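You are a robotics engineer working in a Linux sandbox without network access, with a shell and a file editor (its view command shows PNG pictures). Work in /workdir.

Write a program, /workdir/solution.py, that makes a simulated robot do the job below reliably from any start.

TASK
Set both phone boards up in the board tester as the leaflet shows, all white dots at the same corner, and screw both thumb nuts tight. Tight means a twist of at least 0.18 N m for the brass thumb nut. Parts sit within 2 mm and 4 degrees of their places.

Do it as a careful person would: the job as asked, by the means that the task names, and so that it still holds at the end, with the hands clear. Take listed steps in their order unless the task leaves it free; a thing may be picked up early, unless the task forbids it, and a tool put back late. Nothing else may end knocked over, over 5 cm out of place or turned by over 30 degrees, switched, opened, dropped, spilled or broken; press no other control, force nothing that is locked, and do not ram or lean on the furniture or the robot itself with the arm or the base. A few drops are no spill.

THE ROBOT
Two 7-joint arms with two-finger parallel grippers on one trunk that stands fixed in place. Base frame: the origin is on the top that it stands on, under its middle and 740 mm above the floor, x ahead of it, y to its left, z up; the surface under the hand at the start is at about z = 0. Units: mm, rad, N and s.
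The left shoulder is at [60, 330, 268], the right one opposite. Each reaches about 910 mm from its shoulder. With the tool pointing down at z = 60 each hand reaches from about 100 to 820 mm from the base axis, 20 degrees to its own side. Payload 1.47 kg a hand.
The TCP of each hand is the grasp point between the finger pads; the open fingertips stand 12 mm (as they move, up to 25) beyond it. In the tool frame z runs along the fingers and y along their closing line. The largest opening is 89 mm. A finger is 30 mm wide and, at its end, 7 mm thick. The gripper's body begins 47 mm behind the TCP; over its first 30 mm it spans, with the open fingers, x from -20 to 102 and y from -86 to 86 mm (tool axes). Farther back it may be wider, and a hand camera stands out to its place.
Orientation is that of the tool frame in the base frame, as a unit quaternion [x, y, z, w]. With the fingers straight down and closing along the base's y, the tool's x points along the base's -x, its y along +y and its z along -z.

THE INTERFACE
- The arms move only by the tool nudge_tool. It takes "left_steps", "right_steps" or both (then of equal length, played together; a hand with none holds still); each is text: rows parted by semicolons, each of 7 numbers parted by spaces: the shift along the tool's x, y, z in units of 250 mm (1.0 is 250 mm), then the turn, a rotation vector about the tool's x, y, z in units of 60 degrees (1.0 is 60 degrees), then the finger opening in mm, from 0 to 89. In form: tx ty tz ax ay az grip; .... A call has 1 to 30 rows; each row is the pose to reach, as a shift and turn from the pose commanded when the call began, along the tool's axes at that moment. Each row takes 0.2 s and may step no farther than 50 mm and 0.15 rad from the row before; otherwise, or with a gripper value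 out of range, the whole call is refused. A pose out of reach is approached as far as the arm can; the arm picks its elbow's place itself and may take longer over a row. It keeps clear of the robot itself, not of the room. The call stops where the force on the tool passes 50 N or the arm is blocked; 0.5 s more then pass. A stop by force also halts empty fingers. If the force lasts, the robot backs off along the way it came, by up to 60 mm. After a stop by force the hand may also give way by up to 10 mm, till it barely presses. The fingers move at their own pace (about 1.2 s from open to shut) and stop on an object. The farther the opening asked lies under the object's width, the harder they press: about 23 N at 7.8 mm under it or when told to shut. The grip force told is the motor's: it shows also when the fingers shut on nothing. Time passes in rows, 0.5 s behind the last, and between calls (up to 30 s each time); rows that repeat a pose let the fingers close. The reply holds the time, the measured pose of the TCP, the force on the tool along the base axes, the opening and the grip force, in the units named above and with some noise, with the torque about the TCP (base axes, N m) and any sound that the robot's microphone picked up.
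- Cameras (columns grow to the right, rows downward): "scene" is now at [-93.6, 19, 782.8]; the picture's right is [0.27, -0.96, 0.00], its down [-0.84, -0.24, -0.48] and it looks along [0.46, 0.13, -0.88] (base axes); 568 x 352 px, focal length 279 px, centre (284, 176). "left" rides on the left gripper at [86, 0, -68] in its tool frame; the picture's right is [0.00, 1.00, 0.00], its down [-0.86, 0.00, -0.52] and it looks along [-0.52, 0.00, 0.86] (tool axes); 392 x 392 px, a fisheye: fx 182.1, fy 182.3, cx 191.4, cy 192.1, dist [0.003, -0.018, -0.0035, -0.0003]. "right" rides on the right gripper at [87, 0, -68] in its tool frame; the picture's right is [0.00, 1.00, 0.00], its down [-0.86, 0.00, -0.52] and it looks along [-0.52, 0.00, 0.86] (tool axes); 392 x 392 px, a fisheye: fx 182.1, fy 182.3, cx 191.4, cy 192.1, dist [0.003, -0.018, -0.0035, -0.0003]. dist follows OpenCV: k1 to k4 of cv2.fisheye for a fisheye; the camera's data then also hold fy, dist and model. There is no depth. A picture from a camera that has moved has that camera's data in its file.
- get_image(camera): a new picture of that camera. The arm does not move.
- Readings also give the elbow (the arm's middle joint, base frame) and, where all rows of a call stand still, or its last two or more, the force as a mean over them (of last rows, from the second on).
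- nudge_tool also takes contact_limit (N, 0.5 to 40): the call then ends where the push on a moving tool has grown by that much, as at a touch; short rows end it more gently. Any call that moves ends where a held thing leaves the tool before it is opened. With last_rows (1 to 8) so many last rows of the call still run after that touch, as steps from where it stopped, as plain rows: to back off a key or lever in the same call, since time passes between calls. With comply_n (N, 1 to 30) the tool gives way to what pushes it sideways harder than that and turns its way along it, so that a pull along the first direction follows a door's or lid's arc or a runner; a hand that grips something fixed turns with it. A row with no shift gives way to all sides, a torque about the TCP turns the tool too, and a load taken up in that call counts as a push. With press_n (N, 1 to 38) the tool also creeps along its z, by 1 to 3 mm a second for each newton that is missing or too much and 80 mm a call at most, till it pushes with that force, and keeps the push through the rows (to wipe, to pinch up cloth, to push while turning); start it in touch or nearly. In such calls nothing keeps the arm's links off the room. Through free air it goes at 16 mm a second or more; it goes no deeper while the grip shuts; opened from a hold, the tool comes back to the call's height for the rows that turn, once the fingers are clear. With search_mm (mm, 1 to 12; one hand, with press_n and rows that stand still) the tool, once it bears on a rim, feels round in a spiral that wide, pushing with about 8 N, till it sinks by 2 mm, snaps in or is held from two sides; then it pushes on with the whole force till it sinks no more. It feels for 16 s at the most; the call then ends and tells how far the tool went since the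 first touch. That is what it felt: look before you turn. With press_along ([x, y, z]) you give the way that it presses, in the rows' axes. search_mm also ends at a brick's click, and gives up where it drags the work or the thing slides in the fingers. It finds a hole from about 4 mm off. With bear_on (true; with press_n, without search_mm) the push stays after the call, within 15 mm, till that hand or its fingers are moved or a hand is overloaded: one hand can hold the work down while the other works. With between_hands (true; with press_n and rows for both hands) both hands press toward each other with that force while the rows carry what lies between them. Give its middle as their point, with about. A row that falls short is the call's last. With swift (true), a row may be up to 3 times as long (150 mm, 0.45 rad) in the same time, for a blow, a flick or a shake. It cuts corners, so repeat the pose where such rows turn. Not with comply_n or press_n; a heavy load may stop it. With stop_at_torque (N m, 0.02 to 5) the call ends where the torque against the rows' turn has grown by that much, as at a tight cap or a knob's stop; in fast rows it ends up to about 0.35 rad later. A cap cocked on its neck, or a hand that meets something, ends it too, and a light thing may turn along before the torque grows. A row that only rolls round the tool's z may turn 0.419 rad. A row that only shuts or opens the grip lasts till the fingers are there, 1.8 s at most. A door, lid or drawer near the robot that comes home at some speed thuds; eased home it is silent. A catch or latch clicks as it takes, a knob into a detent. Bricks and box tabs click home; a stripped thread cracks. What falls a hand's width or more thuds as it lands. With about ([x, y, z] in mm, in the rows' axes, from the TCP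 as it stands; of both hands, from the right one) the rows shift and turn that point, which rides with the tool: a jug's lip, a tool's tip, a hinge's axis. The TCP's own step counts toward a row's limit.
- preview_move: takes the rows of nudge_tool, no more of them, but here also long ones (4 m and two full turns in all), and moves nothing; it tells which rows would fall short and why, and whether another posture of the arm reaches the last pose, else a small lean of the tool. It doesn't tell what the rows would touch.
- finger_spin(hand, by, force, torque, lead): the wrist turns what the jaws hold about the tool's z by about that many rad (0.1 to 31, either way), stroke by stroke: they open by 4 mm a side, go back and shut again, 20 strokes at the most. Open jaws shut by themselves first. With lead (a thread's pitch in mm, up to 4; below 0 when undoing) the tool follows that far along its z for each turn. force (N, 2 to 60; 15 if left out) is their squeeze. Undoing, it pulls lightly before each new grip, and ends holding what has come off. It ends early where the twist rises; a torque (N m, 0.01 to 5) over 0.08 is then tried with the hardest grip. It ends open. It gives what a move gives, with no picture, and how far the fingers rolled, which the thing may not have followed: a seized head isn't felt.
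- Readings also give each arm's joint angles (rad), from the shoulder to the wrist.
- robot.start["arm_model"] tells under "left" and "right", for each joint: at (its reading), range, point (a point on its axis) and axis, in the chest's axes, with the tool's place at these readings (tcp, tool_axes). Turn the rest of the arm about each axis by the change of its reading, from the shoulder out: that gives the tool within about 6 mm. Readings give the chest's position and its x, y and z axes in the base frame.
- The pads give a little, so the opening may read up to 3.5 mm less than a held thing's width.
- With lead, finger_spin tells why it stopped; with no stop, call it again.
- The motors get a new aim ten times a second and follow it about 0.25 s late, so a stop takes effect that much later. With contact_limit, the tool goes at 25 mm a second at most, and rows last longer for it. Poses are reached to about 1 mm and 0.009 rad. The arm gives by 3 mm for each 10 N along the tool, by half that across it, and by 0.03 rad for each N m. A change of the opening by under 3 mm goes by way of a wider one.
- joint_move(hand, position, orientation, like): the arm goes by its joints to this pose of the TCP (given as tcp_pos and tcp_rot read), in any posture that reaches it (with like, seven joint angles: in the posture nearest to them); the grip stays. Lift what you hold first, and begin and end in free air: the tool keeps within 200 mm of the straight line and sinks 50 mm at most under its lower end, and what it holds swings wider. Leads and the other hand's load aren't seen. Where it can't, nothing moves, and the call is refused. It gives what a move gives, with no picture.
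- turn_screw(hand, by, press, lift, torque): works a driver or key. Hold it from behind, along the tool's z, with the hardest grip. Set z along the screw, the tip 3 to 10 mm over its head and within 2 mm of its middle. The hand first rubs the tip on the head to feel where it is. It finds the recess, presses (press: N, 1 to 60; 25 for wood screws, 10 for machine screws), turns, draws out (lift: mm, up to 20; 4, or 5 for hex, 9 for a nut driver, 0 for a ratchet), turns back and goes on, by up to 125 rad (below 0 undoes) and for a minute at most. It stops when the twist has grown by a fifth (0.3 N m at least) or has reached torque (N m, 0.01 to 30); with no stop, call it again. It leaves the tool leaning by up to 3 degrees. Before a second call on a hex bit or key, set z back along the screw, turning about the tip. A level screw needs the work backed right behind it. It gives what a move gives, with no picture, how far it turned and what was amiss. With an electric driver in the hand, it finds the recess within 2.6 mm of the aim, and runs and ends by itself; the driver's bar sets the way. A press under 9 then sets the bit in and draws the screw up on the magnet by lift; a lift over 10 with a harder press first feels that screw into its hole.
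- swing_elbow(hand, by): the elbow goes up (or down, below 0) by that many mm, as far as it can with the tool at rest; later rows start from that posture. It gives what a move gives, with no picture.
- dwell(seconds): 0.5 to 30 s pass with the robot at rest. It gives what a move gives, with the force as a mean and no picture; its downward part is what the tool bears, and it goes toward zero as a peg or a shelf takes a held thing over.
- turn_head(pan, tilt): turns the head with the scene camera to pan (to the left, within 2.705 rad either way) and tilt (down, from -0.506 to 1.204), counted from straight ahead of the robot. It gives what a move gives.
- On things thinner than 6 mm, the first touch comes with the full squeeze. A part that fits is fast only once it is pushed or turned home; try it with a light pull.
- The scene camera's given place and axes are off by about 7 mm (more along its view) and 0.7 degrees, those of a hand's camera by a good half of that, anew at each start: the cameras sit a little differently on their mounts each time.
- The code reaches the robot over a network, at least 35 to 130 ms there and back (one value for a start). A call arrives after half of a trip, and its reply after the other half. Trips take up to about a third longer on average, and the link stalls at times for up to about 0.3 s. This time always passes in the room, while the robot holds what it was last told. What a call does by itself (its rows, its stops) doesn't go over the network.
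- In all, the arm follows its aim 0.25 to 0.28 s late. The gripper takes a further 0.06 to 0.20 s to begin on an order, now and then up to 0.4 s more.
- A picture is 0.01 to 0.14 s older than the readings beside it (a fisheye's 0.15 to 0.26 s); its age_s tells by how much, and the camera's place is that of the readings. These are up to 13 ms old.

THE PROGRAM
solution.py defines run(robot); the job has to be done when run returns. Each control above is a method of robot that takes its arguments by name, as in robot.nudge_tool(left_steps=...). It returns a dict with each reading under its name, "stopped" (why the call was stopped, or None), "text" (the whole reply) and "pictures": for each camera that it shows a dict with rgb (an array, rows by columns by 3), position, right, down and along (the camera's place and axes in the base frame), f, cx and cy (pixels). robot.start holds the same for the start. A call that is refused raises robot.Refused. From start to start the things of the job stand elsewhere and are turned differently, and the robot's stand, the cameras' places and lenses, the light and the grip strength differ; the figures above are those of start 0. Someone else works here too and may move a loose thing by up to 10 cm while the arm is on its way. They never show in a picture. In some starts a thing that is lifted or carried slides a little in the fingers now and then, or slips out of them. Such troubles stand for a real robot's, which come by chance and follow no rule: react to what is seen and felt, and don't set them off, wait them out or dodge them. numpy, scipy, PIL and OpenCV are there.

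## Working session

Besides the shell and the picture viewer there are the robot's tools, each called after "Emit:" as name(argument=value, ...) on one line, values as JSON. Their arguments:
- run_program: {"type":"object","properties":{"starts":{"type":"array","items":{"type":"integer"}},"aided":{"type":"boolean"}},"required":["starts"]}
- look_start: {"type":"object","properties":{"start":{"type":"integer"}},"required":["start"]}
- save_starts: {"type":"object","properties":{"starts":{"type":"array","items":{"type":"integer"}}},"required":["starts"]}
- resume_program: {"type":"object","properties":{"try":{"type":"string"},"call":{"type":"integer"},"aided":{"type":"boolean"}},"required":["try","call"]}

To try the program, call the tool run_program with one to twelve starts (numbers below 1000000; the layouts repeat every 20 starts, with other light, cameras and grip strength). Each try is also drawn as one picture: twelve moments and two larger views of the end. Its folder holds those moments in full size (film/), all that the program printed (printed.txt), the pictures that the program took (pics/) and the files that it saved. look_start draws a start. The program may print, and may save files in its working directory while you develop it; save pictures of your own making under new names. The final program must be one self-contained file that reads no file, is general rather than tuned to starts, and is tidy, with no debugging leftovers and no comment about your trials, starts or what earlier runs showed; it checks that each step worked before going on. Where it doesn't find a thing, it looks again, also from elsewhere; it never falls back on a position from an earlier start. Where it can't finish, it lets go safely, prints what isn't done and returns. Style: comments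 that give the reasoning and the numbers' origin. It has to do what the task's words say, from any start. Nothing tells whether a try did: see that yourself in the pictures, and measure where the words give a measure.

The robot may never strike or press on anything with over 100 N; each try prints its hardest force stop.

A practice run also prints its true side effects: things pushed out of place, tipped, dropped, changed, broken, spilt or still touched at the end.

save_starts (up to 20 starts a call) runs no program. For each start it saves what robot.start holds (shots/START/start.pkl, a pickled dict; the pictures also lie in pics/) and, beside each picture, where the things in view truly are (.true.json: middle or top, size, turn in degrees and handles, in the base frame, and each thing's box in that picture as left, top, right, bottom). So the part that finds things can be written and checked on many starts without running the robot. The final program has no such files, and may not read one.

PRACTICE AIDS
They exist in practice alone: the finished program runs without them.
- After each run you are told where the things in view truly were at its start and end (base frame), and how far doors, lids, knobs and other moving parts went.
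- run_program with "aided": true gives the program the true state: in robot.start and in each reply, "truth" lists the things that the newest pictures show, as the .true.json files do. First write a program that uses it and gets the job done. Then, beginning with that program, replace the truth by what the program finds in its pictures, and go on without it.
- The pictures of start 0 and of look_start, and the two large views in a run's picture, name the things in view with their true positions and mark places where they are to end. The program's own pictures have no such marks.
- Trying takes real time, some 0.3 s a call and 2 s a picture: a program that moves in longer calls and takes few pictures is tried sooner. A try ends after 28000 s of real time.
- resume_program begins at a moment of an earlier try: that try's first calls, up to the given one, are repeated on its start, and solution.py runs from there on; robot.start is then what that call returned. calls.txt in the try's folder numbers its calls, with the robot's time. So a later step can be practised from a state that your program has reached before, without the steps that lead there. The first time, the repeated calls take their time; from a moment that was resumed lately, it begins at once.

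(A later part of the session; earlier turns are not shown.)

```bash
cd /workdir; sed -n 1,440p src/d_job.py
```

```text
# ---------------------------------------------------------------------------- grips

LEVELS = (0.0, 9.0, 17.0)       # the mat, a wooden rest, and a riser on that
DEPTH = 6.0                     # the fingertips go so far under a part; a riser leaves them 8
PLAY = 10.0                     # the fingers open so much wider than what they are to take
UPRIGHT = rad(25)               # a nut that is let go leaning less than this falls upright
# A leaning hand clears the table up to these leans; a positive lean raises the camera.
TAKING_LEANS = rad((-20, -10, 0, 15, 30))
SETTING_LEANS = (rad(-20), rad(62))


def grip_pose(tips, yaw, lean, width):
    """The tool's pose with its fingertips at this point."""
    return tool_pose(tips, yaw, (0, lean, 0)) @ pose((0, 0, -fingertip(width)))


def grips(shape, face):
    """For each way to hold a part that lies with this face up: its cost, the tool's pose in
    the face's frame, and whether the next step can be done with it.

    A board goes into its pocket held in the middle, where the walls leave a gap. A part that
    is to be passed to the other hand is held near an end. The other grips are for a part that
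    lies close beside something, or so near an arm's own foot that the wrist has no room."""
    def grip(yaw, x, lean, width):
        tips = (x, 0, 15 * np.sin(lean) - DEPTH)    # a leaning finger's lower corner counts
        return level((0, 0, 0), yaw) @ grip_pose(tips, 0, lean, width)

    is_board = shape in BOARDS
    for yaw in (0, np.pi):
        for x in (0, -19, 19) if is_board else (0, -22, -44, 22, 44):
            for lean in rad((0, 15, 30, 45)):
                if face is shape:
                    serves = x == lean == 0 if is_board else x <= 0
                else:
                    serves = x != 0 and lean == 0
                yield abs(x) / 8 + 11 * lean, grip(yaw, x, lean, shape.width), serves
        for x in (0, -8, 8) if is_board else ():
            yield 2 + abs(x) / 8, grip(yaw + np.pi / 2, x, 0, shape.length), False


def nut_grips(where):
    """(cost, tool pose) for each way to take a nut, the fingertips 4 mm past its head's middle.

    A nut that has tipped over is held across the way it leans, so that leaning the hand
    rights it. Its cost is the tilt that will be left once it is set down."""
    def across(yaw, lean):
        tips = apply(where, HEAD_MIDDLE * UP) + 4 * tool_pose((0, 0, 0), yaw, (0, lean, 0))[:3, 2]
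        tips[2] = max(tips[2], 15 * abs(np.sin(lean)))      # a finger's corner is on the mat
        return grip_pose(tips, yaw, lean, NUT.width)

    tilt, heading = tilt_of(where), np.arctan2(where[1, 2], where[0, 2])
    if tilt < UPRIGHT:
        return [(0, across(yaw, 0)) for yaw in rad(np.arange(0, 360, 20))]
    options = []
    for sign, yaw in ((1, heading), (-1, heading + np.pi)):
        for lean in TAKING_LEANS:
            needed = sign * tilt + lean
            left = abs(needed - np.clip(needed, *SETTING_LEANS))
            options.append((8 * left + 2 * abs(lean) + abs(needed), across(yaw, lean)))
    return options


def stood_up(nut):
    """The upright pose with the nut's head at the same place."""
    return level(apply(nut, HEAD_MIDDLE * UP) - HEAD_MIDDLE * UP, 0)


def viewpoint(arm, tool, where, shape):
    """The hovering pose, turned like this tool pose, that has the camera over the thing:
    from there its outline is a clean silhouette and the fingers hide little of it."""
    camera = apply(inv(where), (tool @ arm.mount)[:3, 3])[:2]
    limit = np.minimum(shape.outline.max(0), (50, 15))
    shift = where[:3, :2] @ (np.clip(camera, -limit, limit) - camera)
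    return at_height(shifted(tool, shift), max(HOVER, tool[2, 3] + 25))


def hull(shape, where, margin=0.0):
    outline = shape.outline * (1 + margin / norm(shape.outline, axis=1, keepdims=True))
    return apply(where, [(x, y, z) for x, y in outline for z in (0, shape.top)])


def span(shape, held):
    """The width that a thing with this pose in the tool frame has between the fingers."""
    return np.ptp(hull(shape, held)[:, 1])


def grounded(views, shape, where):
    """Blur makes a height taken from apparent size err by a millimetre or so. A thing that
    lies flat within 2 mm of a level is taken to lie on it. Returns that pose, or None."""
    for z in LEVELS:
        if abs(where[2, 3] - z) < 2 and tilt_of(where) < 0.03:
            return fit_edges(views, shape, level((*where[:2, 3], z), yaw_of(where)), FLAT).where
    return None


def between_pads(shape, held):
    """A thing's pose in the tool frame once the pads have squared and centred it."""
    held = held.copy()
    if shape is not NUT:
        across = held[:3, np.argmax(np.abs(held[1, :2]))]
        square = turn_between(across, np.array([0, np.sign(across[1]), 0]))
        held[:3, :3] = pose(turn=square)[:3, :3] @ held[:3, :3]
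    return shifted(held, (0, -apply(held, shape.top / 2 * UP)[1], 0))


class Load:
    """What a hand holds. The camera shows a held thing up to 3 mm from where it is, so its
    pose is taken from before the grasp, and the pictures only tell how far it has slid."""

    def __init__(self, shape, held):
        self.shape = shape
        self.held = between_pads(shape, held)   # its pose in the tool frame
        self.seen = self.held                   # the same as the last picture showed it
        self.width = span(shape, self.held)

    def note(self, view):
        """Take note of how it looks when it has just been taken."""
        starts = [view.tool @ shifted(self.held, (x, 0, 0)) for x in (0, -2, 2)]
        fit = best_fit([view], self.shape, starts, JUST_TAKEN)
        if fit.good and close(view.tool @ self.held, fit.where, 5, 0.1):
            self.seen = inv(view.tool) @ fit.where

    def follow(self, view):
        """Follow a slide between the pads; returns the fit."""
        fit = measure_held(view, self.shape, view.tool @ self.seen)
        if fit.good:
            seen = inv(view.tool) @ fit.where
            self.held, self.seen = seen @ inv(self.seen) @ self.held, seen
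        return fit


def fingertips(tool, width):
    """Where the two open fingers' ends are at this pose."""
    return apply(tool, [(0, side * (width + PLAY + 7) / 2, fingertip(width)) for side in (1, -1)])


def clutter(view, tool, width):
    """The share of the ground under the open fingers that shows neither mat nor wood."""
    ends = np.array([(x, y, 0) for x in (-14, 0, 14) for y in (-3.5, 0, 3.5)]) @ tool[:3, :3].T
    pixels = view.project(fingertips(tool, width)[:, None] + ends + DEPTH * UP)
    ground = np.maximum(*(likeness(view.colours(pixels), name) for name in ("mat", "wood")))
    return np.mean((ground < 0.4) & view.shows(pixels))


def meeting(arm):
    """Where a hand holds a part out to the other: level, the camera on top, over the middle
    of the bench and so high that a plate hanging from it passes over the posts."""
    return tool_pose((330, 0, 190), -arm.sign * np.pi / 2, (0, np.pi / 2, 0))


# ---------------------------------------------------------------------------- the job

BENCH = (70, 660, -380, 590)    # x and y limits of what the hands can work on
REACH = 700.0                   # from the shoulder, with the fingers down
SUPPORT = {LOCATING: BASE, SIGNAL: LOCATING, PIN: BASE, LOGIC: PIN, PRESSURE: BASE, NUT: BASE}
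SETBACKS = 20                   # so many failed attempts in all, and the job is given up
BOUTS = 7                       # a nut needs 40 to 45 rad, and a bout of turning gives 15 to 18
SPIN_TWIST = 1.3                # strokes of 2.6 rad from here keep the wrist in mid-range


class Job:
    def __init__(self, robot):
        self.robot = robot
        self.arms = [Arm(robot, "left"), Arm(robot, "right")]
        self.arm = None         # the one at work; the other is parked
        self.overviews = [arm.view(robot.start["pictures"][arm.side]) for arm in self.arms]
        self.leaflet = None
        self.tester = None
        self.close_ups = []     # the views of what is being handled
        self.last_seen = {}     # for each thing's name, where to look first
        self.homes = {}         # for each shape, where it can be put back
        self.load = None
        self.failed = []        # where the fingertips were when a grasp came to nothing
        self.shaken = False     # whether something may have knocked the topmost board askew
        self.stacked = 0        # how many parts of the stack have been seen in place
        self.started = set()    # the posts (by their x) that have a nut on them
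        # The second nut presses the stack together further, so the first is tried again.
        self.to_tighten = [-POST_X, POST_X, -POST_X]

    # ------------------------------------------------------------------------ the arms

    def park(self, arm):
        rest = tool_pose((300, 480 * arm.sign, 280), -np.pi / 2 * arm.sign)
        if apart(arm.tool, rest) > 30:
            arm.travel(rest)

    def choose(self, options, arms=None):
        """Of options(arm), a list of (cost, tool poses), the cheapest that an arm can do. The
        left arm comes first; the right one serves for what lies beyond its reach."""
        if self.arm:
            self.arm.lift_elbow()
        for arm in arms or self.arms:
            ranked = []
            for cost, poses in options(arm):
                room = min(arm.clearance(item) for item in poses)
                if room < 6 or any(norm(item[:2, 3] - arm.shoulder) > REACH
                                   or apply(item, BODY)[:, 2].min() < 5 for item in poses):
                    continue
                # A wrist near the end of its range drags the elbow down into a cramped posture.
                twist = max(abs(arm.twist(item)) for item in poses)
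                turn = abs(arm.twist(poses[0]) - arm.twist(arm.tool))
                cost += max(30 - room, 0) / 4 + 3 * max(twist - 1.9, 0) + turn / 4
                ranked.append((cost, poses))
            if ranked and arm is not self.arm:
                self.park(self.arms[arm is self.arms[0]])
                self.arm = arm
            for _, poses in sorted(ranked, key=lambda item: item[0]):
                if all(arm.route(item) for item in poses):
                    return poses
        raise Setback("no hand can get there")

    def look_at(self, shape, where, z=HOVER, turn=None, leans=(0, 20, 40), arms=None):
        """A view of a thing from above, with the wrist turned as near to turn as may be."""
        def options(arm):
            for twist in np.arange(-2.4, 2.5, 0.3):
                wanted = arm.twist(arm.tool) if turn is None else turn * arm.sign
                for lean in rad(leans):
                    tool = tool_pose(where[:3, 3], arm.bearing(where) + twist, (0, lean, 0))
                    yield (3 * abs(twist - wanted) + 6 * lean,
                           [at_height(viewpoint(arm, tool, where, shape), z)])
        station, = self.choose(options, arms)
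        self.arm.travel(station)
        return self.arm.look()

    # ------------------------------------------------------------------------ finding

    def locate_leaflet(self):
        score, where = max((find_leaflet(view) for view in self.overviews),
                           key=lambda item: item[0])
        if score < 0.3:
            raise Unfinished("the leaflet was not found, so the hands cannot keep clear of it")
        self.leaflet = where
        for arm in self.arms:
            arm.leaflet = where

    def allowed(self, places):
        """On the bench, and not where the leaflet's drawings or an arm's foot would show."""
        x, y, _ = np.moveaxis(apply(inv(self.leaflet), places), -1, 0)
        feet = np.min([norm(places[..., :2] - arm.shoulder, axis=-1) for arm in self.arms], axis=0)
        return (~((x > -5) & (np.abs(y) < LEAFLET_HALF + 15 + x)) & (feet > 85)
                & (places[..., 0] > BENCH[0]) & (places[..., 0] < BENCH[1])
                & (places[..., 1] > BENCH[2]) & (places[..., 1] < BENCH[3]))

    def spot(self, view, shape, area, z):
        """Scored sightings in a view, leaving out a nut that is on its post already."""
        if shape is NUT:
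            for post in self.started:
                view.hide(hull(NUT, self.tester @ pose((post, 0, NUT.seat)), 6))
        return [item for item in spot(view, shape, area, z, self.allowed) if item[0] > 0.25]

    def survey(self, turn):
        """New overviews of the bench, from four places high over it."""
        self.overviews = []
        for place in ((250, -130), (440, -80), (430, 280), (230, 130)):
            try:
                self.overviews.append(self.look_at(NUT, level((*place, 0), 0), 260, turn,
                                                   leans=(20, 40), arms=[self.arm or self.arms[0]]))
            except Setback:
                continue

    def sightings(self, shape):
        """Places where a thing may lie, likeliest first. When those are used up, the bench
        is surveyed again, and then once more with the hand turned."""
        if shape.name in self.last_seen:
            yield self.last_seen[shape.name]
        faces = [shape]
        for turn in (None, -0.8, 0.8):
            if turn:
                self.survey(turn)
                faces = [shape, UNDERSIDE[shape]] if shape in BOARDS else faces
            found = [item for view in self.overviews for face in faces
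                     for item in self.spot(view, face, BENCH, 20 if face is shape else 5)]
            tried = []
            for _, where in sorted(found, key=lambda item: -item[0]):
                if len(tried) <= len(faces) and all(apart(where, other) > 50 for other in tried):
                    tried.append(where)
                    yield where

    def examine(self, view, shape, near):
        """Measure a thing that is expected near a pose but may have been moved by 100 mm.
        It lies on the mat, on its rest or on the tester. Returns its pose, or None."""
        x, y, z = near[:3, 3]
        for height in (0,) if shape is BASE else sorted((0, 17, 35), key=lambda h: abs(h - z)):
            found = self.spot(view, shape, (x - 140, x + 140, y - 140, y + 140), height + shape.top)
            for _, rough in sorted(found, key=lambda item: apart(item[1], near)):
                if shape is NUT:
                    return rough
                fit = measure([view], shape, rough)
                if believable(view, shape, fit):
                    where = grounded([view], shape, fit.where)
                    return fit.where if where is None else where
        return None

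    def find_tester(self):
        for where in self.sightings(BASE):
            try:
                view = self.look_at(BASE, where, 200, 1.8, (10, 25), self.arm and [self.arm])
            except Setback:
                continue
            where = self.examine(view, BASE, where)
            if where is not None:
                self.tester = self.last_seen[BASE.name] = at_height(where, 0)
                return view
        raise Unfinished("the tester was not found")

    def calibrate(self):
        """Find the camera's true place on the hand from views of the tester from all round."""
        views = [self.find_tester()]
        views += [self.look_at(BASE, self.tester, HOVER, turn, (10, 25), [self.arm])
                  for turn in (1.8, 0, -1.8)]
        fit = fit_edges(views, BASE, self.tester, FLAT, (8, 5, 3, 2, 1.5, 1.5), calibrate=True)
        if fit.quality < 0.78:
            raise Setback("the views of the tester do not agree")
        self.arm.correction = self.arm.correction @ fit.correction
        self.arm.calibrated = True
        self.tester = self.last_seen[BASE.name] = fit.where

    def measure_stack(self, view, shape):
        """The tester's pose, taken from what this shape is to rest on or be guided by. Also
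        tells whether the tester stood where the view was aimed."""
        expected = self.tester
        fit = fit_edges([view], BASE, expected, ANY_HEIGHT)
        if not fit.good or fit.quality < 0.75:
            where = self.examine(view, BASE, expected)
            if where is None:
                self.find_tester()
                return self.tester, False
            fit = fit_edges([view], BASE, where, ANY_HEIGHT)
        self.tester = self.last_seen[BASE.name] = at_height(fit.where, 0)
        if not close(self.tester, expected, 15, 0.15):
            return self.tester, False
        support = SUPPORT[shape]
        if support is not BASE:
            fit = fit_edges([view], support, fit.where @ pose(support.seat * UP), FLAT)
        if not fit.good:
            raise Setback(f"the {support.name} could not be measured")
        return fit.where @ pose(-support.seat * UP), True

    def inspect(self, shape):
        """Look at the tester from above. Returns the view and the tester's pose."""
        def options(arm):
            for yaw in (0, np.pi):
                touch = self.tester @ grip_pose(shape.seat * UP, yaw, 0, 0)
                yield 0, [viewpoint(arm, touch, self.tester, BASE), touch]

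        for _ in range(3):
            self.arm.travel(self.choose(options, [self.arm])[0])
            view = self.arm.look()
            stack, steady = self.measure_stack(view, shape)
            if steady:
                return view, stack
        raise Setback("the tester does not keep its place")

    # ------------------------------------------------------------------------ handling

    def doubt(self, view, tool, width):
        """A cost for fingers that would come down on something, or where they failed before."""
        tips = fingertips(tool, width)
        failures = sum(norm(tips[:, None] - item, axis=2).min(1).max() < 12 for item in self.failed)
        return 30 * clutter(view, tool, width) + 10 * failures

    def take(self, shape, where, tool):
        arm = self.arm
        width = span(shape, inv(tool) @ where)
        arm.grip(width + PLAY)
        arm.approach(shifted(tool, 15 * UP))
        self.failed.append(fingertips(tool, width))
        # The fingertips reach farther as they close, and would then press on the ground and
        # drag it along. So they feel for it that much deeper first, and keep just 0.7 mm of
        # it (2 N), to be sure of a board's thin edge.
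        lowest = shifted(tool, (fingertip(arm.opening) - fingertip(width)) * UP)
        short = max(arm.tool[2, 3] - lowest[2, 3] - 0.7, 0) if arm.feel(lowest) else 0
        if short > (6 if shape is NUT else DEPTH + max(shape.top - 3, 2)):
            raise Setback(f"the fingers met something on the way to the {shape.name}")
        arm.settle(shifted(tool, short * UP), 0.8)
        arm.grip(width - 8)
        if not arm.holds(width):
            raise Setback(f"the fingers did not close on the {shape.name}")
        self.failed.pop()
        self.load = Load(shape, inv(arm.tool) @ where)
        self.load.note(arm.look())
        for view in self.overviews:
            view.hide(hull(shape, where, 12))
        arm.rise()
        self.check_hold()

    def check_hold(self):
        if not self.arm.holds(self.load.width):
            raise Setback(f"the {self.load.shape.name} slipped out of the fingers")

    def let_go(self):
        self.last_seen[self.load.shape.name] = self.arm.tool @ self.load.held
        self.arm.grip(self.load.width + PLAY)
        self.load = None
        self.arm.rise(max(HOVER, self.arm.tool[2, 3] + 20))
        self.arm.grip(OPEN)

    def aim(self, place):
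        """Carry the held thing to the tester and measure both. The tester is seen just as the
        thing was before the grasp, so the camera's errors mostly cancel. Returns the tool
        pose that sets the thing at this place."""
        arm, load, shape = self.arm, self.load, self.load.shape
        for _ in range(3):
            target = self.tester @ place @ inv(load.held)
            arm.travel(viewpoint(arm, target, self.tester, SUPPORT[shape]))
            view = arm.look()
            self.check_hold()
            fit = load.follow(view)
            if not fit.good:
                raise Setback(f"the {shape.name} is not in the hand as it should be")
            view.hide(hull(shape, fit.where))
            stack, steady = self.measure_stack(view, shape)
            if steady:
                target = stack @ place @ inv(load.held)
                arm.move(line(arm.tool, at_height(target, arm.tool[2, 3])))
                return target
        raise Setback("the tester does not keep its place")

    def free_spots(self, size):
        """(cost, place) for a few patches of bare mat, of about this radius, near the hand."""
        bare = False
        for view in self.overviews + self.close_ups:
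            places, image, seen = view.plan(BENCH, 0, 4.0)
            bare = bare | (seen & (likeness(image, "mat") > 0.3))
        bare = cv2.medianBlur((bare & self.allowed(places)).astype(np.uint8), 3)
        room = cv2.distanceTransform(np.pad(bare, 1), cv2.DIST_L2, 3)[1:-1, 1:-1] * 4.0

        def within(point, distance):
            return np.maximum(distance - norm(places[..., :2] - point, axis=2), 0)

        # The hand reaches about 130 mm sideways at the height of the posts and the leaflet,
        # and its wrist is cramped within 280 mm of the trunk or of a shoulder.
        cramped = [within(point, 280) for point in ((0, 0), *(arm.shoulder for arm in self.arms))]
        cost = (np.maximum(size + 35 - room, 0) + norm(places - self.arm.tool[:3, 3], axis=2) / 25
                + (within(self.tester[:2, 3], 200) + sum(cramped)
                   + np.maximum(apply(inv(self.leaflet), places)[..., 0] + 130, 0)) / 3)
        cost[(room < size + 5) | (within(self.arm.shoulder, REACH - 60) == 0)] = np.inf
        cost += 20 * (within(self.arms[0].shoulder, REACH - 60) == 0)   # it does most of the work
        for _ in range(3):
```

```bash
cd /workdir; sed -n 441,870p src/d_job.py
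```

```text
            cell = np.unravel_index(np.argmin(cost), cost.shape)
            if np.isfinite(cost[cell]):
                yield cost[cell], places[cell]
            cost[norm(places - places[cell], axis=2) < 80] = np.inf

    def put_back(self):
        """Set the load down where it came from or, failing that, on the bare mat and as nearly
        upright as the hand can lean."""
        arm, load, held = self.arm, self.load, self.load.held
        needed = np.arctan2(held[0, 2], -held[2, 2])
        options = []
        if load.shape in self.homes:
            options += [(-100, [self.homes[load.shape] @ level((0, 0, 0), yaw) @ inv(held)])
                        for yaw in (0, np.pi)]
        for cost, place in self.free_spots(load.shape.length / 2):
            for lean in np.clip(needed, *SETTING_LEANS) * np.array([1, 0.75, 0.5, 0]):
                for yaw in rad(np.arange(0, 360, 20)):
                    tool = tool_pose((0, 0, 0), yaw, (0, lean, 0))
                    corners = hull(load.shape, tool @ held)
                    lowest = min(apply(tool, finger_corners(load.width, 1))[:, 2].min(),
                                 corners[:, 2].min())
                    options.append((cost / 4 + 15 * abs(needed - lean),
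                                    [shifted(tool, place - (*corners.mean(0)[:2], lowest))]))
        tool, = self.choose(lambda _: options, [arm])
        arm.travel(at_height(tool, max(HOVER, tool[2, 3])))
        arm.approach(shifted(tool, 12 * UP), 3)
        self.check_hold()
        arm.feel(shifted(tool, -4 * UP))
        self.let_go()

    def hand_over(self, shape):
        """Turn a part that lay upside down over: the other hand takes it from its other side,
        with 8 mm between its fingers and those that hold it."""
        giver, load = self.arm, self.load
        taker = self.arms[giver is self.arms[0]]
        giver.rise(meeting(giver)[2, 3])
        giver.travel(meeting(giver))
        self.check_hold()
        part = giver.tool @ load.held @ pose(load.shape.top * UP) @ FLIP
        x, _, z = apply(inv(giver.tool), part[:3, 3])
        tool = giver.tool @ pose((38 * np.sign(x), 0, z - DEPTH + fingertip(load.width))) @ FLIP
        try:
            taker.grip(load.width + PLAY)
            taker.travel(tool @ pose(-80 * UP))
            taker.move(line(taker.tool, tool @ pose(-20 * UP), stride=15))
            if not taker.feel(tool):
                taker.settle(tool, 1)
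                taker.grip(load.width - 8)
            if not taker.holds(load.width):
                raise Setback(f"the other hand did not get hold of the {shape.name}")
            self.arm, self.load = taker, Load(shape, inv(taker.tool) @ part)
        finally:
            empty = taker if self.arm is giver else giver
            empty.grip(load.width + PLAY)
            empty.play(line(empty.tool, empty.tool @ pose(-80 * UP), stride=15))
            empty.grip(OPEN)
            self.park(empty)
            self.arm.travel(tool_pose(self.arm.tool[:3, 3], yaw_and_lean(self.arm.tool)[0]))

    def recover(self):
        """Empty the hand and bring it up, whatever went wrong. What has dropped is looked for
        under the hand."""
        arm, load = self.arm, self.load
        if load and not arm.holds(load.width):
            self.last_seen[load.shape.name] = level((*arm.tool[:2, 3], 0), yaw_of(arm.tool))
            self.load, self.shaken = None, True
        if self.load:
            arm.rise()
            self.put_back()
        elif arm:
            arm.grip(arm.gap + 12)
            arm.rise()
            arm.grip(OPEN)

    # ------------------------------------------------------------------------ the stack

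    def close_in(self, shape):
        """Find a part and hover over it. Returns the face that is up, its pose, the grip to
        take it with, and whether that serves for the next step."""
        def options(arm):
            for cost, grip, serves in grips(shape, face):
                take, put = where @ grip, self.tester @ pose(shape.seat * UP) @ grip
                poses = [take, viewpoint(arm, take, where, face)]
                if view:
                    cost += self.doubt(view, take, span(face, inv(grip)))
                yield cost + 15, poses
                if serves and face is shape:
                    yield cost, poses + [put, viewpoint(arm, put, self.tester, SUPPORT[shape])]
                elif serves:
                    yield cost, poses + [meeting(arm)]

        for where in self.sightings(shape):
            face, view = shape, None
            try:
                for _ in range(6):
                    take, station, *onward = self.choose(options)
                    if not self.arm.calibrated:
                        self.calibrate()
                        view = None
                    elif view and close(self.arm.tool, station, 25, 0.25):
                        grip = inv(where) @ take
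                        return face, self.second_look(view, face, where, take), grip, bool(onward)
                    else:
                        self.arm.travel(station)
                        view = self.arm.look()
                        face, where = self.examine_part(view, shape, where)
            except Setback:
                continue
        raise Unfinished(f"the {shape.name} was not found within reach")

    def examine_part(self, view, shape, near):
        for face in (shape, UNDERSIDE[shape]):
            where = self.examine(view, face, near)
            if where is not None:
                self.close_ups = [view]
                self.last_seen[shape.name] = where
                return face, where
        raise Setback(f"the {shape.name} is not where it was seen")

    def second_look(self, view, face, where, tool):
        """One view may be 5 mm and 15 degrees out for a part that lies on no known level."""
        if grounded([view], face, where) is not None:
            return where
        self.arm.move(line(self.arm.tool, at_height(tool, self.arm.tool[2, 3])))
        views = [view, self.arm.look()]
        fit = measure(views, face, where)
        if not believable(view, face, fit):
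            return where
        flat = grounded(views, face, fit.where)
        return fit.where if flat is None else flat

    def put_board(self, shape):
        """The fingertips land on the plate, or on the pocket's 3 mm walls, with the board
        just over the pocket; let go there, it slips in between the walls."""
        arm = self.arm
        target = self.aim(pose(shape.seat * UP))
        landing = at_height(target, max(target[2, 3], shape.seat + fingertip(shape.width)))
        arm.approach(shifted(landing, 6.5 * UP))
        arm.feel(shifted(landing, -1 * UP))
        if arm.tool[2, 3] > landing[2, 3] + 5:
            raise Setback(f"the {shape.name} met something over its pocket")
        arm.settle(at_height(target, arm.tool[2, 3]), 0.5)
        self.let_go()

    def put_plate(self, shape):
        """The holes catch the posts' pointed ends within 1 mm. That is about as well as the
        arm can be aimed, so a plate that lands on the ends (17 mm and more over its seat) is
        felt home. The fingertips land before it does, and it slides down the rest of the way."""
        arm = self.arm
        target = self.aim(pose(shape.seat * UP))
        arm.approach(shifted(target, (POST_TOP + 2 - shape.seat) * UP))
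        for _ in range(3):
            arm.feel(at_height(arm.tool, target[2, 3] - 3))
            self.check_hold()
            if arm.tool[2, 3] < target[2, 3] + DEPTH + 5:
                return self.let_go()
            arm.search()
        raise Setback(f"the {shape.name} does not go onto the posts")

    def sits(self, shape):
        """Tell whether a part lies in its place; coax a board that lies just beside it."""
        for _ in range(4):
            view, stack = self.inspect(shape)
            seat = stack @ pose(shape.seat * UP)
            fit = fit_edges([view], shape, seat, FLAT if shape in BOARDS else ANY_HEIGHT)
            near = (believable(view, shape, fit) and abs(fit.where[2, 3] - seat[2, 3]) < 4
                    and close(at_height(fit.where, seat[2, 3]), seat, 2, rad(2.5)))
            if shape not in BOARDS:     # the posts leave a plate no other place so near
                return near and dot_contrast(view, shape, fit.where) > 0.08
            where = fit.where if near else self.examine(view, shape, seat)
            if where is None or apart(where, seat) > 25 or abs(yaw_of(inv(seat) @ where)) > rad(20):
                return False
            if self.press_home(shape, where, seat):
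                return True
        return False

    def press_home(self, shape, where, seat):
        """Touch a board with the shut fingertips and tell whether it lies in its pocket; on a
        wall it stands 2.5 mm higher. From there it is slid on, as the fingertips grip it better
        than the plate does. They go 1 mm farther than needed, for the far wall stops it."""
        arm = self.arm
        turn = np.pi * (where[:3, 0] @ arm.tool[:3, 0] < 0)
        start, end = (grip_pose((*item[:2, 3], shape.seat + CHIP_TOP), yaw_of(item) + turn, 0, 0)
                      for item in (where, seat))
        arm.grip(4)
        arm.move(line(arm.tool, at_height(start, arm.tool[2, 3])))
        arm.approach(shifted(start, 9 * UP), 3)
        touched = arm.feel(shifted(start, -3 * UP))
        home = touched and abs(arm.tool[2, 3] - start[2, 3]) < 1.3
        if touched and not home:
            way = (end[:3, 3] - start[:3, 3]) / (apart(end, start) + 1e-6)
            end = at_height(shifted(end, way), arm.tool[2, 3])
            arm.play([arm.tool] * 3 + line(arm.tool, end, stride=0.5) + [end], press_n=3)
        arm.rise()
        arm.grip(OPEN)
        return home

    def stack_next(self):
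        shape = STACK[self.stacked]
        face, where, grip, serves = self.close_in(shape)
        on_tester = apart(where, self.tester) < 60 and where[2, 3] > BASE_TOP - 5
        if on_tester and face is shape:
            if self.sits(shape):
                self.stacked += 1
                return
            face, where, grip, serves = self.close_in(shape)
        # A plate that has dropped, or stands off its seat, may have a board askew under it.
        covers_board = shape in (PIN, PRESSURE)
        shaken, self.shaken = self.shaken, on_tester
        if covers_board and shaken and not on_tester:
            self.stacked -= 1
            return
        if face is shape and serves and not on_tester:
            self.homes.setdefault(shape, where)
        elif not serves and shape in self.homes and apart(where, self.homes[shape]) < 20:
            del self.homes[shape]       # putting it back there would be no help
        self.take(face, where, where @ grip)
        if not serves or (covers_board and on_tester):
            raise Setback(f"the {shape.name} has to be set down and taken anew")
        if face is not shape:
            self.hand_over(shape)
            raise Setback(f"the {shape.name} lay upside down")
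        if shape in BOARDS:
            self.put_board(shape)
        else:
            self.put_plate(shape)
        if not self.sits(shape):
            raise Setback(f"the {shape.name} is not in its place")
        self.stacked, self.shaken = self.stacked + 1, False

    # ------------------------------------------------------------------------ the nuts

    def measure_nut(self, near):
        """A loose nut's pose, from one view from above and one from the side."""
        near = stood_up(near)
        for _ in range(4):
            above = self.look_at(NUT, near, leans=(0, 20))
            if not self.arm.calibrated:
                self.calibrate()
                continue
            near, before = self.examine(above, NUT, near), near
            if near is None:
                raise Setback("the thumb nut is not where it was seen")
            if apart(near, before) < 20:
                break
        else:
            raise Setback("the thumb nut does not keep its place")
        yaw = yaw_and_lean(above.tool)[0]
        self.arm.travel(*self.choose(lambda arm: [
            (abs(turn), [tool_pose((*near[:2, 3], HOVER - 10), yaw + turn)])
            for turn in np.arange(-3, 3.1, 0.5)], [self.arm]))
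        views = self.close_ups = [above, self.arm.look()]
        where, misfit = fit_nut(views, apply(near, HEAD_MIDDLE * UP))
        # The edges of its top tell best whether it stands upright. Those of a nut that stands
        # on its head fit almost as well, but they put its foot 6 mm under the ground.
        fit = fit_edges(views, NUT, stood_up(where), ANY_HEIGHT)
        flat = grounded(views, NUT, fit.where)
        if fit.quality > 0.85 and flat is not None:
            return flat
        if misfit > 0.08:
            raise Setback("the two views of the thumb nut do not agree")
        if tilt_of(where) < UPRIGHT:
            where = fit.where if fit.good else stood_up(where)
        return where

    def fetch_nut(self):
        """Take a loose nut. Returns False if it had tipped over and has been stood up."""
        for near in self.sightings(NUT):
            try:
                where = self.measure_nut(near)
                tool, = self.choose(lambda arm: [
                    (cost + self.doubt(self.close_ups[0], tool, NUT.width) / 3, [tool])
                    for cost, tool in nut_grips(where)], [self.arm])
                break
            except Setback:
                continue
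        else:
            raise Unfinished("no loose thumb nut was found within reach")
        upright = tilt_of(where) < UPRIGHT
        self.homes.pop(NUT, None)
        if upright:
            where = self.homes[NUT] = level(where[:3, 3], yaw_of(tool))
        self.last_seen[NUT.name] = where
        self.arm.travel(at_height(tool, HOVER - 10))
        self.take(NUT, where, tool)
        if not upright:
            self.put_back()
        return upright

    def over_post(self, post):
        """A nut's place on a post, turned so that a hand that holds it can begin a stroke."""
        def options(arm):
            for twist in np.arange(-2.4, 2.5, 0.3):
                yaw = arm.bearing(seat) + twist
                tool = grip_pose(apply(seat, (HUB_HEIGHT + 2) * UP), yaw, 0, NUT.width)
                yield (3 * abs(twist - SPIN_TWIST),
                       [tool, viewpoint(arm, tool, self.tester, BASE)])

        seat = self.tester @ pose((post, 0, NUT.seat))
        tool, _ = self.choose(options, [self.arm])
        return level((post, 0, NUT.seat), yaw_of(inv(self.tester) @ tool))

    def put_nut(self, post):
        """A nut that has found the post's end sinks 6 mm, to where the thread begins."""
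        arm = self.arm
        target = self.aim(self.over_post(post))
        arm.approach(shifted(target, (POST_TOP + 2 - NUT.seat) * UP))
        for _ in range(2):
            arm.feel(at_height(arm.tool, target[2, 3]))
            arm.search()
            self.check_hold()
            if (arm.tool @ self.load.held)[2, 3] < POST_TOP - 3.5:
                self.load = None
                self.started.add(post)
                del self.last_seen[NUT.name]
                return
        raise Setback("the thumb nut does not go onto its post")

    def inspect_nut(self, post):
        """Look at a nut on its post from above and, with the hand over it, from the side.
        Returns how far it stands over its seat, and the tool's pose for turning it."""
        arm = self.arm
        grip = self.over_post(post) @ grip_pose((0, 0, HUB_HEIGHT + 2), 0, 0, NUT.width)
        arm.rise()
        arm.grip(OPEN)
        for _ in range(3):
            arm.travel(viewpoint(arm, self.tester @ grip, self.tester, BASE))
            view = arm.look()
            stack, steady = self.measure_stack(view, NUT)
            if steady:
                break
        else:
            raise Setback("the tester does not keep its place")
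        arm.move(line(arm.tool, at_height(stack @ grip, arm.tool[2, 3])))
        seats = [self.tester @ pose((post, 0, NUT.seat + z)) for z in (0, 3, 6)]
        fit = best_fit([view, arm.look()], NUT, seats, ANY_HEIGHT)
        if fit.quality < 0.55 or apart(fit.where, seats[0]) > 4:
            self.started.discard(post)
            raise Setback("the thumb nut is not on its post")
        return fit.where[2, 3] - NUT.seat, self.tester @ grip

    def reach_for_nut(self, tool):
        """Bring the open fingers round a nut that is on its post."""
        arm = self.arm
        arm.grip(NUT.width + 12)
        arm.approach(tool)
        if arm.tool[2, 3] > tool[2, 3] + 3:
            raise Setback("the fingers met something on the way to the thumb nut")
        arm.settle(tool, 0.8)

    def tighten_next(self):
        """The hand sinks a little too fast as it turns, so it is set anew for each bout."""
        post = self.to_tighten[0]
        if post in self.started:
            self.reach_for_nut(self.inspect_nut(post)[1])
        elif any(self.fetch_nut() for _ in range(5)):
            self.put_nut(post)
        else:
            raise Setback("the thumb nut does not stay upright")
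        for _ in range(BOUTS):
            tight = self.arm.spin()
            height, tool = self.inspect_nut(post)
            if tight and height < 3:
                self.to_tighten.pop(0)
                return
            self.reach_for_nut(tool)
            if tight:
                self.arm.spin(-2 * np.pi)
                raise Setback("the thumb nut jams before it is down")
        raise Setback("the thumb nut does not come tight")

    # ------------------------------------------------------------------------ the whole

    def step(self):
        """Do the next thing that is to be done."""
        if self.leaflet is None:
            self.locate_leaflet()
        elif not (self.arm and self.arm.calibrated):
            self.calibrate()
        elif self.stacked < len(STACK):
            self.stack_next()
        else:
            self.tighten_next()

    def work(self):
        setbacks, trouble = 0, False
        while self.to_tighten:
            try:
                if trouble:
                    self.recover()
                trouble = False
                self.step()
            except (Setback, self.robot.Refused) as reason:
                setbacks, trouble = setbacks + 1, True
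                if setbacks == SETBACKS:
                    raise Unfinished(f"too many attempts failed, the last as {reason}") from reason
                print(f"Trying again: {reason}")

    def stand_clear(self):
        """Leave the hand empty and high over the work."""
        try:
            self.recover()
        except (Setback, self.robot.Refused):
            # What cannot be taken back to its place is set down right under the hand.
            self.arm.feel(at_height(self.arm.tool, 0))
            self.arm.grip(self.arm.gap + 12)
        if self.arm:
            self.arm.play(line(self.arm.tool, at_height(self.arm.tool, 220), stride=20))

    def left_to_do(self):
        parts = [f"the {shape.name} is not in place" for shape in STACK[self.stacked:]]
        return "; ".join([*parts, f"thumb nuts not made sure of: {len(set(self.to_tighten))}"])


def run(robot):
    job = Job(robot)
    try:
        job.work()
        print("Both boards are set up in the tester and both thumb nuts are tight.")
    except Unfinished as reason:
        print(f"Not finished, as {reason}. Not done: {job.left_to_do()}.")
    finally:
        job.stand_clear()
```

```bash
cd /workdir; cat src/dev.py; cat tmp/e7.py; cat tmp/e6.py; ls runs/018_start0 runs/018_start3 | head -60
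```

```text
# ---- dev hooks
import pickle, time, os, traceback
np.set_printoptions(precision=2, suppress=True, linewidth=170)
DEV = dict(n=0, truth={}, t=0.0, t0=time.time(), robot=None)
def desc(T): return '[%.2f %.2f %.2f] yaw %.2f tilt %.1f' % (*T[:3, 3], np.degrees(yaw_of(T)), np.degrees(tilt_of(T)))
def tdesc(T):
    y, l = yaw_and_lean(T)
    return '[%.1f %.1f %.1f] yaw %.1f lean %s' % (*T[:3, 3], np.degrees(y), np.degrees(l[:2]).round(1))
def log(*a): print('%6.1f' % DEV['t'], *a, flush=True)
class Spy:
    def __init__(s, r): s.r = r; s.start = r.start; s.Refused = r.Refused; s.calls = 0
    def __getattr__(s, name):
        f = getattr(s.r, name)
        def g(**kw):
            rep = f(**kw); s.calls += 1
            DEV['t'] = rep.get('t', DEV['t'])
            if name == 'get_image' and rep.get('truth'): DEV['truth'] = rep['truth']
            if name == 'swing_elbow':
                h = kw['hand']; log('#%d' % s.calls, 'ELBOW', rep[h + '_elbow'], rep[h + '_tcp_pos'], rep[h + '_joint angles'], rep['stopped'])
            elif name in ('finger_spin', 'joint_move'):
                log('#%d' % s.calls, name, kw, '\n      ' + ' | '.join(l for l in rep['text'].split('\n') if not l.startswith(('chest', 'head', 'right' if kw['hand'] == 'left' else 'left'))))
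            elif name == 'nudge_tool':
                extra = [l for l in rep['text'].split('\n') if not l.startswith(('chest', 'head', 'right', 'left', 't:'))]
                if extra and not (len(extra) == 1 and 'changed by as much' in extra[0]): log('#%d' % s.calls, 'TEXT', extra)
            elif name == 'preview_move' and 'every row' not in rep['text']:
                log('   preview:', rep['text'][:230].replace('\n', ' '))
            return rep
        return g
_look = Arm.look
def look(self):
    v = _look(self); DEV['n'] += 1; v.n = DEV['n']
    pickle.dump(dict(pic=v.lens, mount=self.mount, correction=self.correction, gap=self.gap, truth=DEV['truth']), open('v_%03d.pkl' % v.n, 'wb'))
    log('#%d' % self.robot.calls, 'look', v.n, self.side, tdesc(v.tool), 'j7 %.0f' % np.degrees(self.reading('joint angles')[6]), 'elbow z %.0f' % self.reading('elbow')[2])
    return v
Arm.look = look
_feel = Arm.feel
def feel(self, end, *a, **k):
    start = self.tool; r = _feel(self, end, *a, **k)
    log('#%d' % self.robot.calls, '  feel from', start[:3, 3] - end[:3, 3], 'TOUCH' if r else 'free', 'miss', self.tool[:3, 3] - end[:3, 3], 'rot', np.degrees(turn_of(self.tool @ inv(end))), 'z %.1f' % self.tool[2, 3], 'F', self.reading('wrist_force'), 'gap', self.gap)
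    return r
Arm.feel = feel
_approach = Arm.approach
def approach(self, end, *a):
    c = self.robot.calls; _approach(self, end, *a)
    log('#%d' % self.robot.calls, '  approach in %d calls' % (self.robot.calls - c), 'miss', self.tool[:3, 3] - end[:3, 3], 'rot', np.degrees(turn_of(self.tool @ inv(end))))
Arm.approach = approach
_grip = Arm.grip
def grip(self, o):
    _grip(self, o); log('  grip %.1f' % o, 'gap', self.gap, 'force', self.reading('finger_force'), 'F', self.reading('wrist_force'), 'z %.1f' % self.tool[2, 3])
Arm.grip = grip
def truth_of(shape, near):
    c = [t for t in DEV['truth'] or [] if shape.name in t['name']]
    if not c: return ''
    t = min(c, key=lambda t: norm(np.array(t['centre'][:2]) - near[:2, 3]))
    return 'TRUE %s yaw %s tilt %s z %s' % (t['centre'][:2], t['yaw'], t['tilt'], t['foot_top_z'])
_depth = [0]
def logged(name):
    f = globals()[name]
    def g(*a, **k):
        _depth[0] += 1
        try: r = f(*a, **k)
        finally: _depth[0] -= 1
        if _depth[0] == 0:
            sh = a[1] if isinstance(a[1], Shape) else NUT
            if isinstance(r, Fit):
                log('  ', name, sh.name + ('(u)' if sh in UNDERSIDE.values() else ''), desc(r.where), 'q %.2f n %d' % (r.quality, r.count), truth_of(sh, r.where), ('corr %s %s' % (r.correction[:3, 3], np.degrees(turn_of(r.correction)))) if k.get('calibrate') else '')
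            elif name == 'spot':
                log('  ', name, sh.name, ['%.2f %s' % (sc, w[:2, 3]) for sc, w in r])
            elif name == 'fit_nut':
                log('  ', name, desc(r[0]), 'axis', r[0][:3, 2], 'misfit %.4f' % r[1], truth_of(NUT, r[0]))
        return r
    globals()[name] = g
for _n in ('fit_edges', 'measure', 'spot', 'fit_nut', 'measure_held'):
    if _n in globals(): logged(_n)
_settle = Arm.settle
def settle(self, end, *a):
    c = self.robot.calls; _settle(self, end, *a)
    log('  settle in %d calls' % (self.robot.calls - c), 'miss', self.tool[:3, 3] - end[:3, 3])
Arm.settle = settle
_measure_held = measure_held
def measure_held(view, shape, expected):
    f = _measure_held(view, shape, expected); log('SLIDE', shape.name, desc(inv(expected) @ f.where), 'q %.2f' % f.quality); return f
def _wrap_load(name):
    f = getattr(Load, name)
    def g(self, view):
        r = f(self, view); T = view.tool @ self.held
        log('  ', name, 'held says', desc(T), 'bias', (self.seen[:3, 3] - self.held[:3, 3]), truth_of(self.shape, T)); return r
    setattr(Load, name, g)
_wrap_load('note'); _wrap_load('follow')
_inspect = Job.inspect
_best_fit = best_fit
def best_fit(view, shape, starts, spread):
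    _depth[0] += 1; f = _best_fit(view, shape, starts, spread); _depth[0] -= 1
    if _depth[0] == 0: log('   best_fit', shape.name, desc(f.where), 'q %.2f' % f.quality)
    return f
def inspect(self, shape):
    view, stack = _inspect(self, shape); seat = stack @ pose(shape.seat * UP)
    if shape is not NUT:
        _depth[0] += 1; f = fit_edges([view], shape, seat, FLAT if shape in BOARDS else ANY_HEIGHT); _depth[0] -= 1
        log('OFF', shape.name, desc(inv(seat) @ f.where), 'q %.2f' % f.quality, 'dot %.2f' % dot_contrast(view, shape, f.where) if shape.dot else '', truth_of(shape, seat))
    return view, stack
Job.inspect = inspect
def traced(name):
    f = getattr(Job, name)
    def g(self, *a, **k):
        log('>>', name, *[x.name if isinstance(x, Shape) else x if np.ndim(x) == 0 and not isinstance(x, (View, list, Arm)) else '' for x in a if not isinstance(x, list)])
        r = f(self, *a, **k)
        if name in ('press_home', 'sits', 'fetch_nut'): log('<<', name, r)
        if name == 'inspect_nut': log('<< nut height %.2f' % r[0], truth_of(NUT, r[1]))
        return r
    setattr(Job, name, g)
for _n in ('survey', 'calibrate', 'take', 'put_back', 'hand_over', 'second_look', 'recover', 'press_home', 'sits', 'fetch_nut', 'put_nut', 'inspect_nut', 'reach_for_nut', 'park'): traced(_n)
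_setback = Setback.__init__
def setback(self, *a): _setback(self, *a); log('SETBACK', *a)
Setback.__init__ = setback
_run = run
def run(robot):
    spy = Spy(robot)
    try: (experiment if 'experiment' in globals() else _run)(spy)
    except Exception: print(traceback.format_exc())
    log('END real %.0f s, calls %d, looks %d' % (time.time() - DEV['t0'], spy.calls, DEV['n']))
    print(('.' + ' ' * 99) * 25)
def experiment(robot):
    # stack only; some parts are first laid upside down on the mat
    job = Job(robot)
    x = [t for t in robot.start['truth'] if 'tester base' in t['name']][0]['centre'][0]
    todo = [SIGNAL, PIN] if int(x) % 2 else [LOCATING, LOGIC]
    step = job.step
    def short():
        if job.stacked == len(STACK) or not todo and job.stacked == (3 if int(x) % 2 else 4): job.to_tighten = []
        elif job.arm and job.arm.calibrated and STACK[job.stacked] in todo:
            sh = STACK[job.stacked]; todo.remove(sh); log('=== FLIPPING', sh.name)
            face, where, grip, _ = job.close_in(sh); job.homes[sh] = where
            job.take(UNDERSIDE[sh], where, where @ grip @ pose((-19, 0, 0)))
            job.hand_over(UNDERSIDE[sh]); job.put_back(); log('=== FLIPPED')
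        else: step()
    job.step = short
    try: job.work(); print('Both boards (stack only)')
    except Unfinished as reason: print('Not finished', reason)
    finally: job.stand_clear()
def experiment(robot):
    # stack only
    job = Job(robot)
    step = job.step
    def short():
        if job.stacked == len(STACK): job.to_tighten = []
        else: step()
    job.step = short
    try: job.work(); print('Both boards (stack only)')
    except Unfinished as reason: print('Not finished', reason)
    finally: job.stand_clear()
runs/018_start0:
calls.txt
film.png
printed.txt
solution.py
v_001.pkl
v_002.pkl
v_003.pkl
v_004.pkl
v_005.pkl
v_006.pkl
v_007.pkl
v_008.pkl
v_009.pkl
v_010.pkl
v_011.pkl
v_012.pkl
v_013.pkl
v_014.pkl
v_015.pkl
v_016.pkl
v_017.pkl
v_018.pkl
v_019.pkl
v_020.pkl
v_021.pkl
v_022.pkl
v_023.pkl
v_024.pkl
v_025.pkl
v_026.pkl
v_027.pkl
v_028.pkl
v_029.pkl
v_030.pkl
v_031.pkl
v_032.pkl
v_033.pkl
v_034.pkl
v_035.pkl
v_036.pkl
v_037.pkl
v_038.pkl
v_039.pkl
v_040.pkl

runs/018_start3:
calls.txt
film.png
printed.txt
solution.py
v_001.pkl
v_002.pkl
v_003.pkl
v_004.pkl
v_005.pkl
v_006.pkl
v_007.pkl
v_008.pkl
v_009.pkl
```

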